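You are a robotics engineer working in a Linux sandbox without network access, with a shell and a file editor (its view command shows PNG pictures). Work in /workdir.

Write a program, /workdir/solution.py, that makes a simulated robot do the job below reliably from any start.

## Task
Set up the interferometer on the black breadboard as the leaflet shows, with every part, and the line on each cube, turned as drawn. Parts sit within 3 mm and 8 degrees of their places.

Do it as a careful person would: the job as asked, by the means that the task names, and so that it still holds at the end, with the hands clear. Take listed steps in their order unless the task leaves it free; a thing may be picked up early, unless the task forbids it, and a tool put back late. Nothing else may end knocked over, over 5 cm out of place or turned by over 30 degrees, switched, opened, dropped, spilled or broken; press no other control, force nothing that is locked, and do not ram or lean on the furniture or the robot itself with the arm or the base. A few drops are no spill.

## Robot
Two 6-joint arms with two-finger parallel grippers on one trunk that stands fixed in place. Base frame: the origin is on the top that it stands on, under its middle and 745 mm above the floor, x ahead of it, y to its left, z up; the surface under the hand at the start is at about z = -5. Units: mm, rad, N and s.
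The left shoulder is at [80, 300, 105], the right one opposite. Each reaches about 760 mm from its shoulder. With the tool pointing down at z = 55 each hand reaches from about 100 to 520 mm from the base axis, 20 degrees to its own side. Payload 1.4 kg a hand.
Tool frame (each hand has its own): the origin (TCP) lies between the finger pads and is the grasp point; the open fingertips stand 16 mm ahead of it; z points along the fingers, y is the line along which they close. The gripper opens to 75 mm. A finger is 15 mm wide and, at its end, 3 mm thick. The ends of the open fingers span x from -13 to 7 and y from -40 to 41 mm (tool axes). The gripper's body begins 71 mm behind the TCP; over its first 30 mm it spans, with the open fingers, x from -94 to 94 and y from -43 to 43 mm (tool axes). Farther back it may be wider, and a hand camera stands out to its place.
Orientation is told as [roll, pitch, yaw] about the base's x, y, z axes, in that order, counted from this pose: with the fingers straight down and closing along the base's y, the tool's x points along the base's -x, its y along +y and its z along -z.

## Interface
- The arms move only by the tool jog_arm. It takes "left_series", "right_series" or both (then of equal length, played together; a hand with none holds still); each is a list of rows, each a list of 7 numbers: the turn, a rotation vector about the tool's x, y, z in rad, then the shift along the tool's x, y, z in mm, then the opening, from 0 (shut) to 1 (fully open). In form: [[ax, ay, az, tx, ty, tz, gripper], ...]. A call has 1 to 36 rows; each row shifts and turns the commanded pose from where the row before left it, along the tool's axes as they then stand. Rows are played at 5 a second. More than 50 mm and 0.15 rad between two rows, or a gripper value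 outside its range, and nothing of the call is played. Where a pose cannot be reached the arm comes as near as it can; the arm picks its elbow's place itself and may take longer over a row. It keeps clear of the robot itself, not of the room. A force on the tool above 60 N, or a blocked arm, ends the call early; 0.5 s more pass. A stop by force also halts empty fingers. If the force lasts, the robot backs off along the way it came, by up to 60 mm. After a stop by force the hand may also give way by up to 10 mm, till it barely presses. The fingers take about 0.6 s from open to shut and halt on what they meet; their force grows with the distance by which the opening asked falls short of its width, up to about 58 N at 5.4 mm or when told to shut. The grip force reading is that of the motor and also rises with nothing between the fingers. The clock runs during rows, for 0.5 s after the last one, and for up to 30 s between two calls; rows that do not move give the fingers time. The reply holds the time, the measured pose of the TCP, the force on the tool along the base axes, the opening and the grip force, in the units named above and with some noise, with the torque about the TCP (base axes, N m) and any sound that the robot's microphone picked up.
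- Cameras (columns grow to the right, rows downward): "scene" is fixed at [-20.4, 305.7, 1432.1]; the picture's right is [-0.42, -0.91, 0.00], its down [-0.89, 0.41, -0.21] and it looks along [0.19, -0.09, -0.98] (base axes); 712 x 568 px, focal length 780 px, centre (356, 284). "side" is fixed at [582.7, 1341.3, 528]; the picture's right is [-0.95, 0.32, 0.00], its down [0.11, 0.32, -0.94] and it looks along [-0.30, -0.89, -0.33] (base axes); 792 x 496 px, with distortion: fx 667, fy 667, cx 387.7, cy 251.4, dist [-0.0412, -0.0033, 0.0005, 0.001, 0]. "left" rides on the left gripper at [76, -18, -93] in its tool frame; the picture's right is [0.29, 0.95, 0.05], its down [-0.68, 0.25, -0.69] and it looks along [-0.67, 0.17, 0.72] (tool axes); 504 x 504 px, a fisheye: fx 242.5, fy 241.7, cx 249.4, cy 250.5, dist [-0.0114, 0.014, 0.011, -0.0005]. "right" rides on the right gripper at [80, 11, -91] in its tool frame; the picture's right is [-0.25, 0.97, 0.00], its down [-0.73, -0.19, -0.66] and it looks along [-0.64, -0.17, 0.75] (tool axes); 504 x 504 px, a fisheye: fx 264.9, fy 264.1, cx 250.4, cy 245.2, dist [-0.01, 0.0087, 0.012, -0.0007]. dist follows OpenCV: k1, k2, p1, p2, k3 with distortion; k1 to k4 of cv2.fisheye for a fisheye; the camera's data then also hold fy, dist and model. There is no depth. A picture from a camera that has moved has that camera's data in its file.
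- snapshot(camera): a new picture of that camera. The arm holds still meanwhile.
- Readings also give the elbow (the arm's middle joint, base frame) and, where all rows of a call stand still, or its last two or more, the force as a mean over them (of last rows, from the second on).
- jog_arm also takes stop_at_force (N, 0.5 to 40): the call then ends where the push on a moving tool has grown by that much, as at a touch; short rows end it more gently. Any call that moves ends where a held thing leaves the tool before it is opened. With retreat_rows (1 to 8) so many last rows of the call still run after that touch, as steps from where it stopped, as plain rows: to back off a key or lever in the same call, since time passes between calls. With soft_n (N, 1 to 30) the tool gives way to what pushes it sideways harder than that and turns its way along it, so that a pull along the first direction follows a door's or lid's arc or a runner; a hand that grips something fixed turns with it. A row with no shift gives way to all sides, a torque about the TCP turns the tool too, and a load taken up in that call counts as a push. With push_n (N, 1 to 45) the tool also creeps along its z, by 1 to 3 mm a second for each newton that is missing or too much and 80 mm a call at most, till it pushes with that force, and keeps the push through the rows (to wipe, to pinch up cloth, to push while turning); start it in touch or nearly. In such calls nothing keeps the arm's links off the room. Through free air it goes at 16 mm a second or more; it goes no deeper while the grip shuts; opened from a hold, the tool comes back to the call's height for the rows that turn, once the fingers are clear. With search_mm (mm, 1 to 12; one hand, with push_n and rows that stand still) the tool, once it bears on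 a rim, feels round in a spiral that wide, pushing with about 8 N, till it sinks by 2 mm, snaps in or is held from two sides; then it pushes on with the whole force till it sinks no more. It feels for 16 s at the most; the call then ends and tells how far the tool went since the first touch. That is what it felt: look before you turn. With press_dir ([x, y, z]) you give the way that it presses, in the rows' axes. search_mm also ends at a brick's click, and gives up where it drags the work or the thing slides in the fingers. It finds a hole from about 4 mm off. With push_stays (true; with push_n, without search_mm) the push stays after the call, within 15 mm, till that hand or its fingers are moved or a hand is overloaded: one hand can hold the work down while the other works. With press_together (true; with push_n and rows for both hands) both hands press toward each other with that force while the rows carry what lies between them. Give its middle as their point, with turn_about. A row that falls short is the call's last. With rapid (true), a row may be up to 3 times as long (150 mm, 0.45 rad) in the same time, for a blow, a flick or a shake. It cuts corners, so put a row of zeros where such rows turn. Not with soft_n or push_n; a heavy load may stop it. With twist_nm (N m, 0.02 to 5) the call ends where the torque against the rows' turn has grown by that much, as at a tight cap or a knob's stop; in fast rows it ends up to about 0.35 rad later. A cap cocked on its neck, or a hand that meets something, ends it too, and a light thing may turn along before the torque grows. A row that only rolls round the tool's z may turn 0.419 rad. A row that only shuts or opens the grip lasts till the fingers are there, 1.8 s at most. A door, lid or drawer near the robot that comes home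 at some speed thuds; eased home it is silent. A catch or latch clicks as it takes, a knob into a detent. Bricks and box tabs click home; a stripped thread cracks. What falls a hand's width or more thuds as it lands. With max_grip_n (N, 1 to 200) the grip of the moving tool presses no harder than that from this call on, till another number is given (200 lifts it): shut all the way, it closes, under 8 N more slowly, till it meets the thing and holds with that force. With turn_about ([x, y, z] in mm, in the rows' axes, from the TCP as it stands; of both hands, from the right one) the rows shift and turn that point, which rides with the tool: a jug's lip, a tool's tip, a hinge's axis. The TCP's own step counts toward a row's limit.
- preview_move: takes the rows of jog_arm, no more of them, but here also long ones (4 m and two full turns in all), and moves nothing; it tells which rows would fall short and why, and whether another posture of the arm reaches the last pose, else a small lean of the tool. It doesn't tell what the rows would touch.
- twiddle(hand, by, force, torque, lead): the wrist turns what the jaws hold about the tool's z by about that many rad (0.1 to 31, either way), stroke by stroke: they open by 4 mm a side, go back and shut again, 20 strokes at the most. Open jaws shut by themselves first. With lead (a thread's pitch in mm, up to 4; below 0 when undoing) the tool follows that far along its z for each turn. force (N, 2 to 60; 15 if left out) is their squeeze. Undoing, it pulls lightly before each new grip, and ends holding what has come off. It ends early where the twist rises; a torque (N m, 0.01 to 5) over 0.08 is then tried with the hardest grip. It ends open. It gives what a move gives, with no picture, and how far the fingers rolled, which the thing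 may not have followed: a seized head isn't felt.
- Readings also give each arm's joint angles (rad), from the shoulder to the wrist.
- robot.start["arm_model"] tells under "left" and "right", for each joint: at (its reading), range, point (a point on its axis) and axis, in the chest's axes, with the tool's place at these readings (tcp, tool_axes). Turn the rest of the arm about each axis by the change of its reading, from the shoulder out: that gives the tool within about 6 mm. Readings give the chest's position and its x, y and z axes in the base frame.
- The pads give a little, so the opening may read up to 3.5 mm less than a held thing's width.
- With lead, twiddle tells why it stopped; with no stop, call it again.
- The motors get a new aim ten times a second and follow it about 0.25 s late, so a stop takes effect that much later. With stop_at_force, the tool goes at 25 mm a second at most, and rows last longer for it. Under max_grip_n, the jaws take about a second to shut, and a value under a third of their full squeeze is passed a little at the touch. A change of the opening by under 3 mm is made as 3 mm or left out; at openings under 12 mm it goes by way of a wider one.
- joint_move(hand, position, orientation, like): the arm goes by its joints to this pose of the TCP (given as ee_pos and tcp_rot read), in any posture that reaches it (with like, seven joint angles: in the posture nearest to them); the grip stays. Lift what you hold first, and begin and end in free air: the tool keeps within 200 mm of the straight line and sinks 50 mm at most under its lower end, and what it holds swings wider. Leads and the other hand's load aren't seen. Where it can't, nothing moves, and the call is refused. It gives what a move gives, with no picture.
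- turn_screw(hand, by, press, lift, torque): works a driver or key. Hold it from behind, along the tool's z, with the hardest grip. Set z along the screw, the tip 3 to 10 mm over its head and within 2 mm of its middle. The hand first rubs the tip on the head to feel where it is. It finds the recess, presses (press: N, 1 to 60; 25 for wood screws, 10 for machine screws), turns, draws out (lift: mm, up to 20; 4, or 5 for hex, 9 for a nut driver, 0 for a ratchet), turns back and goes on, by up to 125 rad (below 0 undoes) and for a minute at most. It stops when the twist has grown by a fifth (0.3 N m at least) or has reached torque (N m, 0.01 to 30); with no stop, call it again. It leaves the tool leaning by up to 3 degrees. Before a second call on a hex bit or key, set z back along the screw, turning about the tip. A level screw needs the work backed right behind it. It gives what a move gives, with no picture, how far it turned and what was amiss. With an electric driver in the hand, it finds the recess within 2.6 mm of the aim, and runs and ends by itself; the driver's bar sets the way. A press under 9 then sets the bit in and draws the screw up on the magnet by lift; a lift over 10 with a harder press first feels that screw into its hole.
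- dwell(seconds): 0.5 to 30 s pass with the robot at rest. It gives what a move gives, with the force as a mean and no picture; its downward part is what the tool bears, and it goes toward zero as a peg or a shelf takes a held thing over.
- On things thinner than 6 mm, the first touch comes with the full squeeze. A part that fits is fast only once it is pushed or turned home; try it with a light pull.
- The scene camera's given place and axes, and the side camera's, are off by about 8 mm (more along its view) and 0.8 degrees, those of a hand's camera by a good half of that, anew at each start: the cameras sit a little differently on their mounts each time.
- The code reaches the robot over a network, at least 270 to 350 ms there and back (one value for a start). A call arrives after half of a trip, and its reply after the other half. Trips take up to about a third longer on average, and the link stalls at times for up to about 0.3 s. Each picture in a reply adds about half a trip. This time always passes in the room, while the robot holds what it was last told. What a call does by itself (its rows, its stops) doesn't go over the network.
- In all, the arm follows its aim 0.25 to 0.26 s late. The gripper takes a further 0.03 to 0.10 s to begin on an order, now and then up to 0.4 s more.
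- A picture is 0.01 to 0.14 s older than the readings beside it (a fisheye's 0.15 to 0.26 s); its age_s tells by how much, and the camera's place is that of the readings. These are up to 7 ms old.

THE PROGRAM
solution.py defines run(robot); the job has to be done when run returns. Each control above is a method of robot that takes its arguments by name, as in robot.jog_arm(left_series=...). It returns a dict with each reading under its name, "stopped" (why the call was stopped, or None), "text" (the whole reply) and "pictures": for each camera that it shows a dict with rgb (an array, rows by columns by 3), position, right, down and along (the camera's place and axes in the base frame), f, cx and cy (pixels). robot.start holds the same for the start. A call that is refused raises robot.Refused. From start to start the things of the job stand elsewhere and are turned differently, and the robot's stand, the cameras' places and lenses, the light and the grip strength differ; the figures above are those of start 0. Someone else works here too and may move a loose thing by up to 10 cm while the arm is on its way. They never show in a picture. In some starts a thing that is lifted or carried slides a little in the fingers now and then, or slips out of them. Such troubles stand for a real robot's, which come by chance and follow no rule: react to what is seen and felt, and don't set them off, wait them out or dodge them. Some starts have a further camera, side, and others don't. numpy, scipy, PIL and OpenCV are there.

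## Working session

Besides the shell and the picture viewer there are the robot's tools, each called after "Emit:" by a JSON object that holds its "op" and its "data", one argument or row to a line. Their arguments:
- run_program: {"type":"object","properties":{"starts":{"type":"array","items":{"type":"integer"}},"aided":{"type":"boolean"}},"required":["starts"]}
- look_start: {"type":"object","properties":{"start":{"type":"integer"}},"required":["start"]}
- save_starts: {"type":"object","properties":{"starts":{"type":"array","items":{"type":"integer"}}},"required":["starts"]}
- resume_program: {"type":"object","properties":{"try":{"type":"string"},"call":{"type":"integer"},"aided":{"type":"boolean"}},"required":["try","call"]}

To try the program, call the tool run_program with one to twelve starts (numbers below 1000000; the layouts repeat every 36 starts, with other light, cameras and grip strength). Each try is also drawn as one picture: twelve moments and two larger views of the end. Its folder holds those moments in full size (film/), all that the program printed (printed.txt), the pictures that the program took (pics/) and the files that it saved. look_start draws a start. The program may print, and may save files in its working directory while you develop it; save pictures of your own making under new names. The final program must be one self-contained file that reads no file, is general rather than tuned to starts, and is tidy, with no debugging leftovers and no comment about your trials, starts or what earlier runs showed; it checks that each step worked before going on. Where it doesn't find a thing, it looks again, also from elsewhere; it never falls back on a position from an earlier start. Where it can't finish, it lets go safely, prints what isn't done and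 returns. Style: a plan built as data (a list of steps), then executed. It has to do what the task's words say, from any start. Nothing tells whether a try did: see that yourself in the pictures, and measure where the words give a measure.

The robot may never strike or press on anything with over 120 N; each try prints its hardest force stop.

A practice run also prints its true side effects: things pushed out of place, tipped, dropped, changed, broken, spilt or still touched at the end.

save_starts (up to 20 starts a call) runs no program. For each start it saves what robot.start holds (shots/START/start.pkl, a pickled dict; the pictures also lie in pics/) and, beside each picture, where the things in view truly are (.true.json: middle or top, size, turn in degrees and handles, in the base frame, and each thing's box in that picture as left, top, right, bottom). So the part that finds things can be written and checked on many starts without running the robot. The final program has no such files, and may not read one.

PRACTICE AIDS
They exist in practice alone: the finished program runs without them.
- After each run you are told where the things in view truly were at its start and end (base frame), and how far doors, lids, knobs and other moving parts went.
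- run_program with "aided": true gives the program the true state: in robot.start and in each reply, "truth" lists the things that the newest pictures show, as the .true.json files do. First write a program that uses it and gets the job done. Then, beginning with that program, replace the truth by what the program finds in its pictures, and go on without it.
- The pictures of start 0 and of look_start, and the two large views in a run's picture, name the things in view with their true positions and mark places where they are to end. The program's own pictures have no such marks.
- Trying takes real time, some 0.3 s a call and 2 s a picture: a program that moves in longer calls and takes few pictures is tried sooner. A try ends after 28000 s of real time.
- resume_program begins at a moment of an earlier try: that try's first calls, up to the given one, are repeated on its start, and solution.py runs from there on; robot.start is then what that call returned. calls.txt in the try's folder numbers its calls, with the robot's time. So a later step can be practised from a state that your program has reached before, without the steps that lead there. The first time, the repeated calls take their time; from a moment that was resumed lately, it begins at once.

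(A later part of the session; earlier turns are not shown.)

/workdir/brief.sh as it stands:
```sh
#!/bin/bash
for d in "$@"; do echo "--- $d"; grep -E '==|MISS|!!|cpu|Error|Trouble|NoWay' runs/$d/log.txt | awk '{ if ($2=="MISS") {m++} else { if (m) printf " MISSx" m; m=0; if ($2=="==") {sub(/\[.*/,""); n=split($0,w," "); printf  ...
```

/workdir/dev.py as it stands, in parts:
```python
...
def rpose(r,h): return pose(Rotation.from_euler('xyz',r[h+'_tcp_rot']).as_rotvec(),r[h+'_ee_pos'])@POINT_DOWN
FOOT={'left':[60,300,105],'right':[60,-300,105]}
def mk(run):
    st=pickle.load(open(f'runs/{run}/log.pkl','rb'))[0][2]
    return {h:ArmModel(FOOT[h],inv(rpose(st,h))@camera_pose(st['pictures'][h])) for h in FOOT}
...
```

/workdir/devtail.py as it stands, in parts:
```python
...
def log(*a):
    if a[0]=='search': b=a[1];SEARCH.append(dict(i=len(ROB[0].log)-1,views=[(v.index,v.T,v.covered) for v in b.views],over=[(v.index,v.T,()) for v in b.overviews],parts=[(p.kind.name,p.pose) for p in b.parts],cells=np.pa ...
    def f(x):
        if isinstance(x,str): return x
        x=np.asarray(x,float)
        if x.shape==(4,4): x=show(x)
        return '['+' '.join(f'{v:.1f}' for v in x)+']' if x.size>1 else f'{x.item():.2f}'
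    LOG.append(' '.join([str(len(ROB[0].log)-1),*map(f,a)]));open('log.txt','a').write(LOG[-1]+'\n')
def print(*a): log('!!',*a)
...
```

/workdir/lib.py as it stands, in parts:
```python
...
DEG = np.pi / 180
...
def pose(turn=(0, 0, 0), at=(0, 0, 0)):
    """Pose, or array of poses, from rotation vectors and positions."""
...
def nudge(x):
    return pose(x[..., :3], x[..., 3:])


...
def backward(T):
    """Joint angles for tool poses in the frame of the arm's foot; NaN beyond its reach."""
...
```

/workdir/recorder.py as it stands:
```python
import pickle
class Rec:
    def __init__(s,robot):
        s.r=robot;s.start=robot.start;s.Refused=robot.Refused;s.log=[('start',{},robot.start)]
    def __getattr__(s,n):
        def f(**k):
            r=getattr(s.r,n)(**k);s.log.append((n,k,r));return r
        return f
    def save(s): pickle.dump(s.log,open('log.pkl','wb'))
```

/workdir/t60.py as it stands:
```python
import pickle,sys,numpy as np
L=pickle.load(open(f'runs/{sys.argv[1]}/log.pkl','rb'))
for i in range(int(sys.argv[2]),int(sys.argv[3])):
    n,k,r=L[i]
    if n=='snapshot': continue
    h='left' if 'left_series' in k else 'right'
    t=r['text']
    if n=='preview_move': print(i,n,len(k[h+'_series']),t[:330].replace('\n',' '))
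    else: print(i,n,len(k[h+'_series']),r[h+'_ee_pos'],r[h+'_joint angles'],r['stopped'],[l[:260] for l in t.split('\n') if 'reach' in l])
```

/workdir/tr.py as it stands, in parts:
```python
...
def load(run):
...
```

Emit:
{"op": "run_program", "data": {
  "starts": [49,52,54,55]
}}

```text
start 49: the program ran to its end; ended at 1197 s after 575 calls; force stops 0; side effects: none; picture: runs/026_start49/film.png
truly, at the start (base frame, mm): diode laser middle [450.0, -168.0, 33.0], turned -81.0 degrees; expander lens middle [122.0, -49.0, 34.0], turned 170.0 degrees; cube platform middle [390.0, 279.0, 23.0], turned 99.0 degrees; cube platform middle [405.0, 487.0, 23.0], turned 29.0 degrees; steering mirror middle [429.0, 153.0, 34.0], turned 88.0 degrees; steering mirror middle [171.0, -140.0, 34.0], turned 120.0 degrees; phase plate holder middle [140.0, 460.0, 22.0], turned -175.0 degrees; fringe screen middle [351.0, 420.0, 41.0], turned -79.0 degrees; beam trap middle [411.0, 342.0, 33.0], turned -109.0 degrees; beam splitter cube middle [288.0, -128.0, 5.0], turned -127.0 degrees; beam splitter cube middle [350.0, -253.0, 5.0], turned 42.0 degrees; phase plate middle [372.0, -187.0, 19.0], turned 84.0 degrees; cage rod middle [379.0, -371.0, 59.0], turned -76.0 degrees; objective cell middle [406.0, -298.0, 3.0], turned -38.0 degrees; cage rod middle [338.0, -381.0, 59.0], turned -76.0 degrees; cage rod middle [297.0, -393.0, 59.0], turned -76.0 degrees
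truly, at the end (base frame, mm): diode laser middle [222.0, 339.0, 48.0], turned -92.0 degrees; cube platform middle [221.0, 224.0, 38.0], turned 88.0 degrees; cube platform middle [299.0, 107.0, 38.0], turned -2.0 degrees; steering mirror middle [217.0, 107.0, 50.0], turned 134.0 degrees; steering mirror middle [303.0, 225.0, 50.0], turned -47.0 degrees; phase plate holder middle [301.0, 165.0, 37.0], turned 179.0 degrees; fringe screen middle [299.0, 49.0, 52.0], turned 180.0 degrees; beam trap middle [357.0, 106.0, 48.0], turned -92.0 degrees; beam splitter cube middle [299.0, 107.0, 74.0], turned -92.0 degrees; beam splitter cube middle [220.0, 224.0, 74.0], turned 88.0 degrees; phase plate middle [301.0, 165.0, 77.0], turned 179.0 degrees; cage base middle [200.0, -542.0, 5.0], turned -89.0 degrees; cage plate middle [201.0, -722.0, -1.0], turned -42.0 degrees; cage rod middle [254.0, -402.0, 59.0], turned -76.0 degrees
575 !! All parts are seated as drawn. 575 cpu 154.04 MB 764.44

start 52: the program ran to its end; ended at 1116 s after 559 calls; force stops 0; side effects: none; picture: runs/026_start52/film.png
truly, at the start (base frame, mm): diode laser middle [424.0, -38.0, 42.0], turned -43.0 degrees; expander lens middle [423.0, -264.0, 43.0], turned 28.0 degrees; cube platform middle [135.0, 108.0, 31.0], turned 76.0 degrees; cube platform middle [405.0, -128.0, 31.0], turned -58.0 degrees; steering mirror middle [-9.0, -388.0, 43.0], turned 103.0 degrees; steering mirror middle [428.0, -320.0, 43.0], turned -139.0 degrees; phase plate holder middle [180.0, 48.0, 30.0], turned -66.0 degrees; fringe screen middle [365.0, 169.0, 50.0], turned -43.0 degrees; beam trap middle [258.0, 250.0, 41.0], turned -12.0 degrees; beam splitter cube middle [114.0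, -144.0, 12.0], turned 149.0 degrees; beam splitter cube middle [459.0, -156.0, 12.0], turned 160.0 degrees; phase plate middle [202.0, -418.0, 27.0], turned 125.0 degrees; post stand middle [365.0, 169.0, 14.0], turned -96.0 degrees; post stand middle [259.0, -308.0, 24.0], turned 73.0 degrees; phase plate stand middle [202.0, -418.0, 8.0], turned -55.0 degrees; leaflet middle [614.0, -98.0, 126.0], turned -100.0 degrees
truly, at the end (base frame, mm): diode laser middle [221.0, 80.0, 58.0], turned -97.0 degrees; expander lens middle [214.0, 20.0, 60.0], turned -7.0 degrees; cube platform middle [207.0, -41.0, 47.0], turned 174.0 degrees; cube platform middle [278.0, -173.0, 47.0], turned -6.0 degrees; steering mirror middle [-9.0, -388.0, 43.0], turned 103.0 degrees; steering mirror middle [294.0, -50.0, 60.0], turned -51.0 degrees; phase plate holder middle [285.0, -112.0, 46.0], turned 174.0 degrees; fringe screen middle [271.0, -234.0, 63.0], turned 173.0 degrees; beam trap middle [338.0, -180.0, 58.0], turned -96.0 degrees; beam splitter cube middle [278.0, -173.0, 85.0], turned 84.0 degrees; beam splitter cube middle [208.0, -40.0, 85.0], turned 84.0 degrees; phase plate middle [285.0, -112.0, 88.0], turned 174.0 degrees; cage rod middle [170.0, -666.0, 63.0], turned -98.0 degrees; cage rod middle [211.0, -672.0, 63.0], turned -98.0 degrees; lamp puck middle [197.0, -585.0, 16.0], turned -79.0 degrees; cage rod middle [253.0, -679.0, 63.0], turned -98.0 degrees
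559 !! Not done: the mirror at (100, -75). 559 cpu 164.07 MB 706.51

start 54: the program ran to its end; ended at 1070 s after 530 calls; force stops 0; side effects: none; picture: runs/026_start54/film.png
truly, at the start (base frame, mm): diode laser middle [260.0, -302.0, 37.0], turned 5.0 degrees; expander lens middle [372.0, 257.0, 39.0], turned 13.0 degrees; cube platform middle [108.0, 180.0, 26.0], turned 41.0 degrees; cube platform middle [287.0, 398.0, 26.0], turned -54.0 degrees; steering mirror middle [-42.0, 154.0, 39.0], turned 180.0 degrees; steering mirror middle [400.0, 103.0, 39.0], turned 30.0 degrees; phase plate holder middle [424.0, -323.0, 25.0], turned 70.0 degrees; fringe screen middle [272.0, 327.0, 46.0], turned 120.0 degrees; beam trap middle [380.0, -85.0, 37.0], turned 34.0 degrees; beam splitter cube middle [392.0, 29.0, 7.0], turned 142.0 degrees; beam splitter cube middle [406.0, -35.0, 7.0], turned -50.0 degrees; phase plate middle [345.0, -262.0, 22.0], turned 79.0 degrees; phase plate stand middle [345.0, -262.0, 2.0], turned -101.0 degrees; post stand middle [272.0, 327.0, 8.0], turned -82.0 degrees; target cell middle [289.0, -358.0, 3.0], turned -61.0 degrees; objective cell middle [343.0, -431.0, 3.0], turned -42.0 degrees
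truly, at the end (base frame, mm): diode laser middle [159.0, 226.0, 55.0], turned -86.0 degrees; expander lens middle [165.0, 163.0, 56.0], turned 5.0 degrees; cube platform middle [172.0, 99.0, 43.0], turned -85.0 degrees; cube platform middle [275.0, -20.0, 43.0], turned -174.0 degrees; steering mirror middle [183.0, -32.0, 56.0], turned 140.0 degrees; steering mirror middle [263.0, 110.0, 56.0], turned -39.0 degrees; phase plate holder middle [268.0, 44.0, 42.0], turned -173.0 degrees; fringe screen middle [282.0, -84.0, 59.0], turned -174.0 degrees; beam trap middle [338.0, -14.0, 54.0], turned -84.0 degrees; beam splitter cube middle [276.0, -20.0, 83.0], turned 96.0 degrees; beam splitter cube middle [172.0, 99.0, 83.0], turned 96.0 degrees; phase plate middle [268.0, 44.0, 86.0], turned 7.0 degrees; cage rod middle [276.0, -536.0, 66.0], turned -73.0 degrees; cage rod middle [322.0, -522.0, 66.0], turned -73.0 degrees; cage base middle [287.0, -684.0, 6.0], turned -64.0 degrees; cage rod middle [369.0, -508.0, 66.0], turned -73.0 degrees
530 !! All parts are seated as drawn. 530 cpu 148.87 MB 718.04

start 55: the program ran to its end; ended at 1096 s after 529 calls; force stops 0; side effects: none; picture: runs/026_start55/film.png
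truly, at the start (base frame, mm): diode laser middle [161.0, 121.0, 38.0], turned 69.0 degrees; expander lens middle [165.0, 49.0, 40.0], turned -1.0 degrees; cube platform middle [497.0, 329.0, 27.0], turned -3.0 degrees; cube platform middle [536.0, -114.0, 27.0], turned 20.0 degrees; steering mirror middle [483.0, 251.0, 40.0], turned -146.0 degrees; steering mirror middle [233.0, 311.0, 40.0], turned -41.0 degrees; phase plate holder middle [411.0, -194.0, 26.0], turned -106.0 degrees; fringe screen middle [383.0, 396.0, 46.0], turned -36.0 degrees; beam trap middle [477.0, 520.0, 38.0], turned -110.0 degrees; beam splitter cube middle [271.0, -216.0, 8.0], turned -157.0 degrees; beam splitter cube middle [181.0, -161.0, 8.0], turned -156.0 degrees; phase plate middle [518.0, 168.0, 24.0], turned 132.0 degrees; objective cell middle [403.0, -357.0, 5.0], turned -67.0 degrees; target cell middle [332.0, -280.0, 5.0], turned -38.0 degrees; post stand middle [383.0, 396.0, 10.0], turned -93.0 degrees; cage rod middle [316.0, -418.0, 69.0], turned -119.0 degrees
truly, at the end (base frame, mm): diode laser middle [270.0, 319.0, 55.0], turned -95.0 degrees; expander lens middle [265.0, 258.0, 56.0], turned -5.0 degrees; cube platform middle [260.0, 196.0, 44.0], turned -95.0 degrees; cube platform middle [338.0, 66.0, 44.0], turned 86.0 degrees; steering mirror middle [349.0, 192.0, 56.0], turned -50.0 degrees; steering mirror middle [249.0, 70.0, 56.0], turned 131.0 degrees; phase plate holder middle [343.0, 128.0, 43.0], turned -5.0 degrees; fringe screen middle [334.0, 4.0, 59.0], turned -4.0 degrees; beam trap middle [399.0, 61.0, 54.0], turned -95.0 degrees; beam splitter cube middle [260.0, 196.0, 82.0], turned 85.0 degrees; beam splitter cube middle [338.0,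 66.0, 82.0], turned -94.0 degrees; phase plate middle [344.0, 127.0, 85.0], turned 175.0 degrees; cage base middle [199.0, -576.0, 9.0], turned -123.0 degrees; cage plate middle [197.0, -716.0, 2.0], turned -90.0 degrees; cage rod middle [232.0, -371.0, 69.0], turned -119.0 degrees; cage rod middle [274.0, -395.0, 69.0], turned -119.0 degrees
529 !! All parts are seated as drawn. 529 cpu 153.67 MB 756.05
```

```bash
cd /workdir; ./brief.sh $(cd runs; ls -d 026_*) | cut -c1-330
```

```text
--- 026_start49
 | 163 platform l 5.37/-24 | 185 platform l 5.38/-24 MISSx1 | 213 plate-h l 3.21/-12 | 238 trap l 5.15/-6 | 259 screen l 1.82/-24 MISSx1 | 292 lens l 2.02/-6 MISSx1 | 319 laser r 9.15/-30 | 348 laser l 1.24/-24 | 372 mirror l 1.95/-12 | 393 mirror l 3.95/-24 | 420 plate r 14.08/-12 | 440 plate l 1.06/-12 | 465 cube l 9.37/-36 | 
575 !! All parts are seated as drawn.
575 cpu 154.04 MB 764.44
--- 026_start52
 | 157 plate-h r 2.55/-24 | 180 platform l 4.05/-12 | 205 platform r 5.80/-36 | 231 trap l 7.09/0 | 254 trap r 1.45/-24 | 276 screen l 4.47/-24 | 302 screen r 0.48/-24 | 325 lens r 1.90/-24 MISSx2 | 364 laser l 2.02/-24 | 392 mirror r 2.15/-24 | 415 mirror r 9.57/12 | 420 mirror r 21.06/12
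425 !! Setback: no hand can get at the part.
 | 425 mirror r 9.57/12 | 430 mirror r 21.06/12
435 !! Setback: no hand can get at the part.
 | 467 mirror r 9.84/12 | 472 mirror r 20.06/12
477 !! Setback: no hand can get at the part.
 | 484 cube r 6.59/-6 | 505 plate r 5.52/-18 | 524 cube r 9.69/0
559 !! Not done: the mirror at (100, -75).
559 cpu 164.07 MB 706.51
--- 026_start54
 | 155 platform l 4.82/6 | 176 platform l 6.19/-12 | 199 plate-h r 3.33/-24 | 223 screen l 1.53/-42 | 249 lens l 0.77/-30 | 272 laser r 7.26/-6 | 298 laser l 1.96/-24 MISSx2 | 342 mirror l 0.95/-18 | 368 mirror l 3.05/-12 MISSx2 | 401 trap r 6.19/-18 | 425 cube l 9.55/-6 | 450 cube r 10.81/-6 | 476 plate r 4.39/-12
530 !! All parts are seated as drawn.
530 cpu 148.87 MB 718.04
--- 026_start55
 | 160 mirror l 2.03/-6 | 187 platform l 6.06/-12 | 211 platform r 2.94/-42 | 236 plate-h r 3.82/-30 MISSx1 | 265 trap l 6.52/-18 | 288 screen l 1.21/-30 | 312 lens l 1.72/-6 MISSx2 | 347 laser l 0.97/-12 | 371 mirror l 2.36/-24 | 394 plate l 4.49/-24 | 418 cube r 6.80/6 | 442 cube r 10.55/0 | 461 cube l 5.73/0
529 !! All parts are seated as drawn.
529 cpu 153.67 MB 756.05
```

```bash
cd /workdir; python3 t60.py 026_start52 415 426 | cut -c1-230; cat > t73.py <<'E'
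from dev import *
import sys,re
run=sys.argv[1];L=pickle.load(open(f'runs/{run}/log.pkl','rb'));T={h:rpose(L[0][2],h) for h in FOOT};M={h:m.given_mount for h,m in mk(run).items()}
for i,(n,k,r) in enumerate(L[:max(map(int,sys.argv[2:]))+1]):
    if n not in('jog_arm','preview_move'): continue
    h='left' if 'left_series' in k else 'right';t=T[h];P=[]
    for row in k[h+'_series']: t=t@nudge(np.array(row[:6]));P.append(t)
    if n=='jog_arm': T[h]=rpose(r,h) if r['stopped'] or 'out of reach' in r['text'] else t
    if str(i) in sys.argv[2:]:
        for j,t in list(enumerate(P))[-5:]: print(i,j+1,t[:3,3].round(),(backward(inv(pose(at=FOOT[h]))@t)/DEG).round(),'cam',((t@M[h])[:3,3]-FOOT[h]).round())
E
python3 t73.py 026_start52 416 421
```

```text
416 preview_move 19 right hand would fall short: row 17, 18, 19 (row 17: the arm would meet the robot's body; short by 5.0 mm and 0.052 rad; no clear posture reaches the last pose from here)
417 preview_move 35 right hand would fall short: row 16, 17, 18, 19, 20, 21, 22, 23, 24, 25, 26, 27, 28, 29, 30, 31, 32, 33, 34, 35 (row 16: the arm would meet the robot's body; short by 3.0 mm and 0.017 rad; no clear posture reac
418 preview_move 18 right hand would fall short: row 17, 18 (row 17: the arm would meet the robot's body; short by 25.0 mm and 0.122 rad; no clear posture reaches the last pose from here)
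419 preview_move 22 right hand would fall short: row 8, 9, 10, 11, 12, 13, 14, 15, 16, 17, 18, 19, 20, 21, 22 (row 8: the arm would meet the robot's body; short by 7.0 mm and 0.052 rad; no clear posture reaches the last pose from 
420 preview_move 20 right hand would fall short: row 19, 20 (row 19: the arm would meet the robot's body; short by 7.0 mm and 0.017 rad; no clear posture reaches the last pose from here)
421 preview_move 23 right hand would fall short: row 21, 22, 23 (row 21: the arm would meet the robot's body; short by 10.0 mm and 0.052 rad; no clear posture reaches the last pose from here)
422 preview_move 24 right hand would fall short: row 10, 11, 12, 13, 14, 15, 16, 17, 18, 19, 20, 21, 22, 23, 24 (row 10: the arm would meet the robot's body; short by 10.0 mm and 0.017 rad; no clear posture reaches the last pose f
423 preview_move 25 right hand would fall short: row 24, 25 (row 24: the arm would meet the robot's body; short by 11.0 mm and 0.017 rad; no clear posture reaches the last pose from here)
424 preview_move 30 right hand would fall short: row 8, 9, 10, 11, 12, 13, 14, 15, 16, 17, 18, 19, 20, 21, 22, 23, 24, 25, 26, 27, 28, 29, 30 (row 8: the arm would meet the robot's body; short by 7.0 mm and 0.0 rad; no clear postu
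425 preview_move 32 right hand would fall short: row 31, 32 (row 31: the arm would meet the robot's body; short by 11.0 mm and 0.017 rad; no clear posture reaches the last pose from here)
416 15 [  57. -420.  154.] [-107.  -31.   30.   84.    5.   23.] cam [ 52. -57. 135.]
416 16 [  42. -403.  140.] [-120.  -34.   35.   84.    6.   25.] cam [ 49. -57. 124.]
416 17 [  33. -386.  126.] [-132.  -37.   40.   84.    6.   26.] cam [ 47. -58. 112.]
416 18 [  31. -379.  100.] [-138.  -34.   45.   81.    7.   26.] cam [ 39. -66.  94.]
416 19 [  34. -376.   82.] [-138.  -21.   47.   80.    7.   26.] cam [ 24. -79.  87.]
421 19 [  48. -402.  143.] [-81. -37.  35.  84.  -4. -19.] cam [-32. -13. 117.]
421 20 [  32. -386.  135.] [-89. -40.  38.  84.  -5. -21.] cam [-37.   3. 111.]
421 21 [  23. -375.  130.] [-95. -42.  40.  85.  -5. -22.] cam [-38.  14. 106.]
421 22 [  19. -369.  127.] [-97. -42.  41.  85.  -5. -22.] cam [-38.  20. 104.]
421 23 [  21. -366.   79.] [-100.  -19.   46.   80.   -3.  -25.] cam [-47. -17.  84.]
```

```bash
cd /workdir && ls && wc -l src/*.py && cat build.sh
```

```text
afit.py
b
bfit.py
boards.pkl
brief.sh
build.sh
cam.py
crops.py
dev.py
devtail.py
dimfit.py
droptail.py
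e2.py
e3.py
e4.py
e5.py
e6.py
e7.py
e8.py
e9.py
ed.py
kin.py
lf.py
lib.py
lib016.py
pics
recorder.py
res.pkl
runs
sg20.pkl
sg24.pkl
shots
solution.py
src
src_010
src_015
src_016
src_019a
src_021
st.py
start0
t1.py
t10.py
t11.py
t12.py
t13.py
t14.py
t15.py
t16.py
t17.py
t18.py
t19.py
t2.py
t20.py
t21.py
t22.py
t23.py
t24.py
t25.py
t26.py
t27.py
t28.py
t29.py
t3.py
t30.py
t31.py
t32.py
t33.py
t34.py
t35.py
t36.py
t37.py
t4.py
t40.py
t41.py
t42.py
t43.py
t44.py
t45.py
t46.py
t47.py
t48.py
t49.py
t5.py
t50.py
t51.py
t52.py
t53.py
t54.py
t55.py
t56.py
t57.py
t58.py
t59.py
t6.py
t60.py
t61.py
t62.py
t63.py
t64.py
t65.py
t66.py
t67.py
t68.py
t69.py
t7.py
t70.py
t71.py
t72.py
t73.py
t8.py
t9.py
tab.py
tr.py
v
vw.py
w20.pkl
w24.pkl
world.py
    95 src/a_geometry.py
   138 src/b_shapes.py
    53 src/b_shapes_kit.py
    98 src/c_kinematics.py
    42 src/c_kinematics_hand.py
   145 src/d_camera.py
   192 src/e_board.py
   108 src/f_match.py
   101 src/g_room.py
   126 src/g_search.py
   238 src/h_arm.py
   366 src/i_bench.py
   154 src/j_route.py
   163 src/k_carry.py
   154 src/l_plan.py
  2173 total
#!/bin/bash
# lib.py = all modules; solution.py = lib + dev tails, or (no arguments) the final file without log lines
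cd /workdir; cat src/*.py > lib.py
if [ -n "$1" ]; then cat lib.py recorder.py "$@" > solution.py; else grep -v '^ *log(' lib.py > solution.py; fi
```

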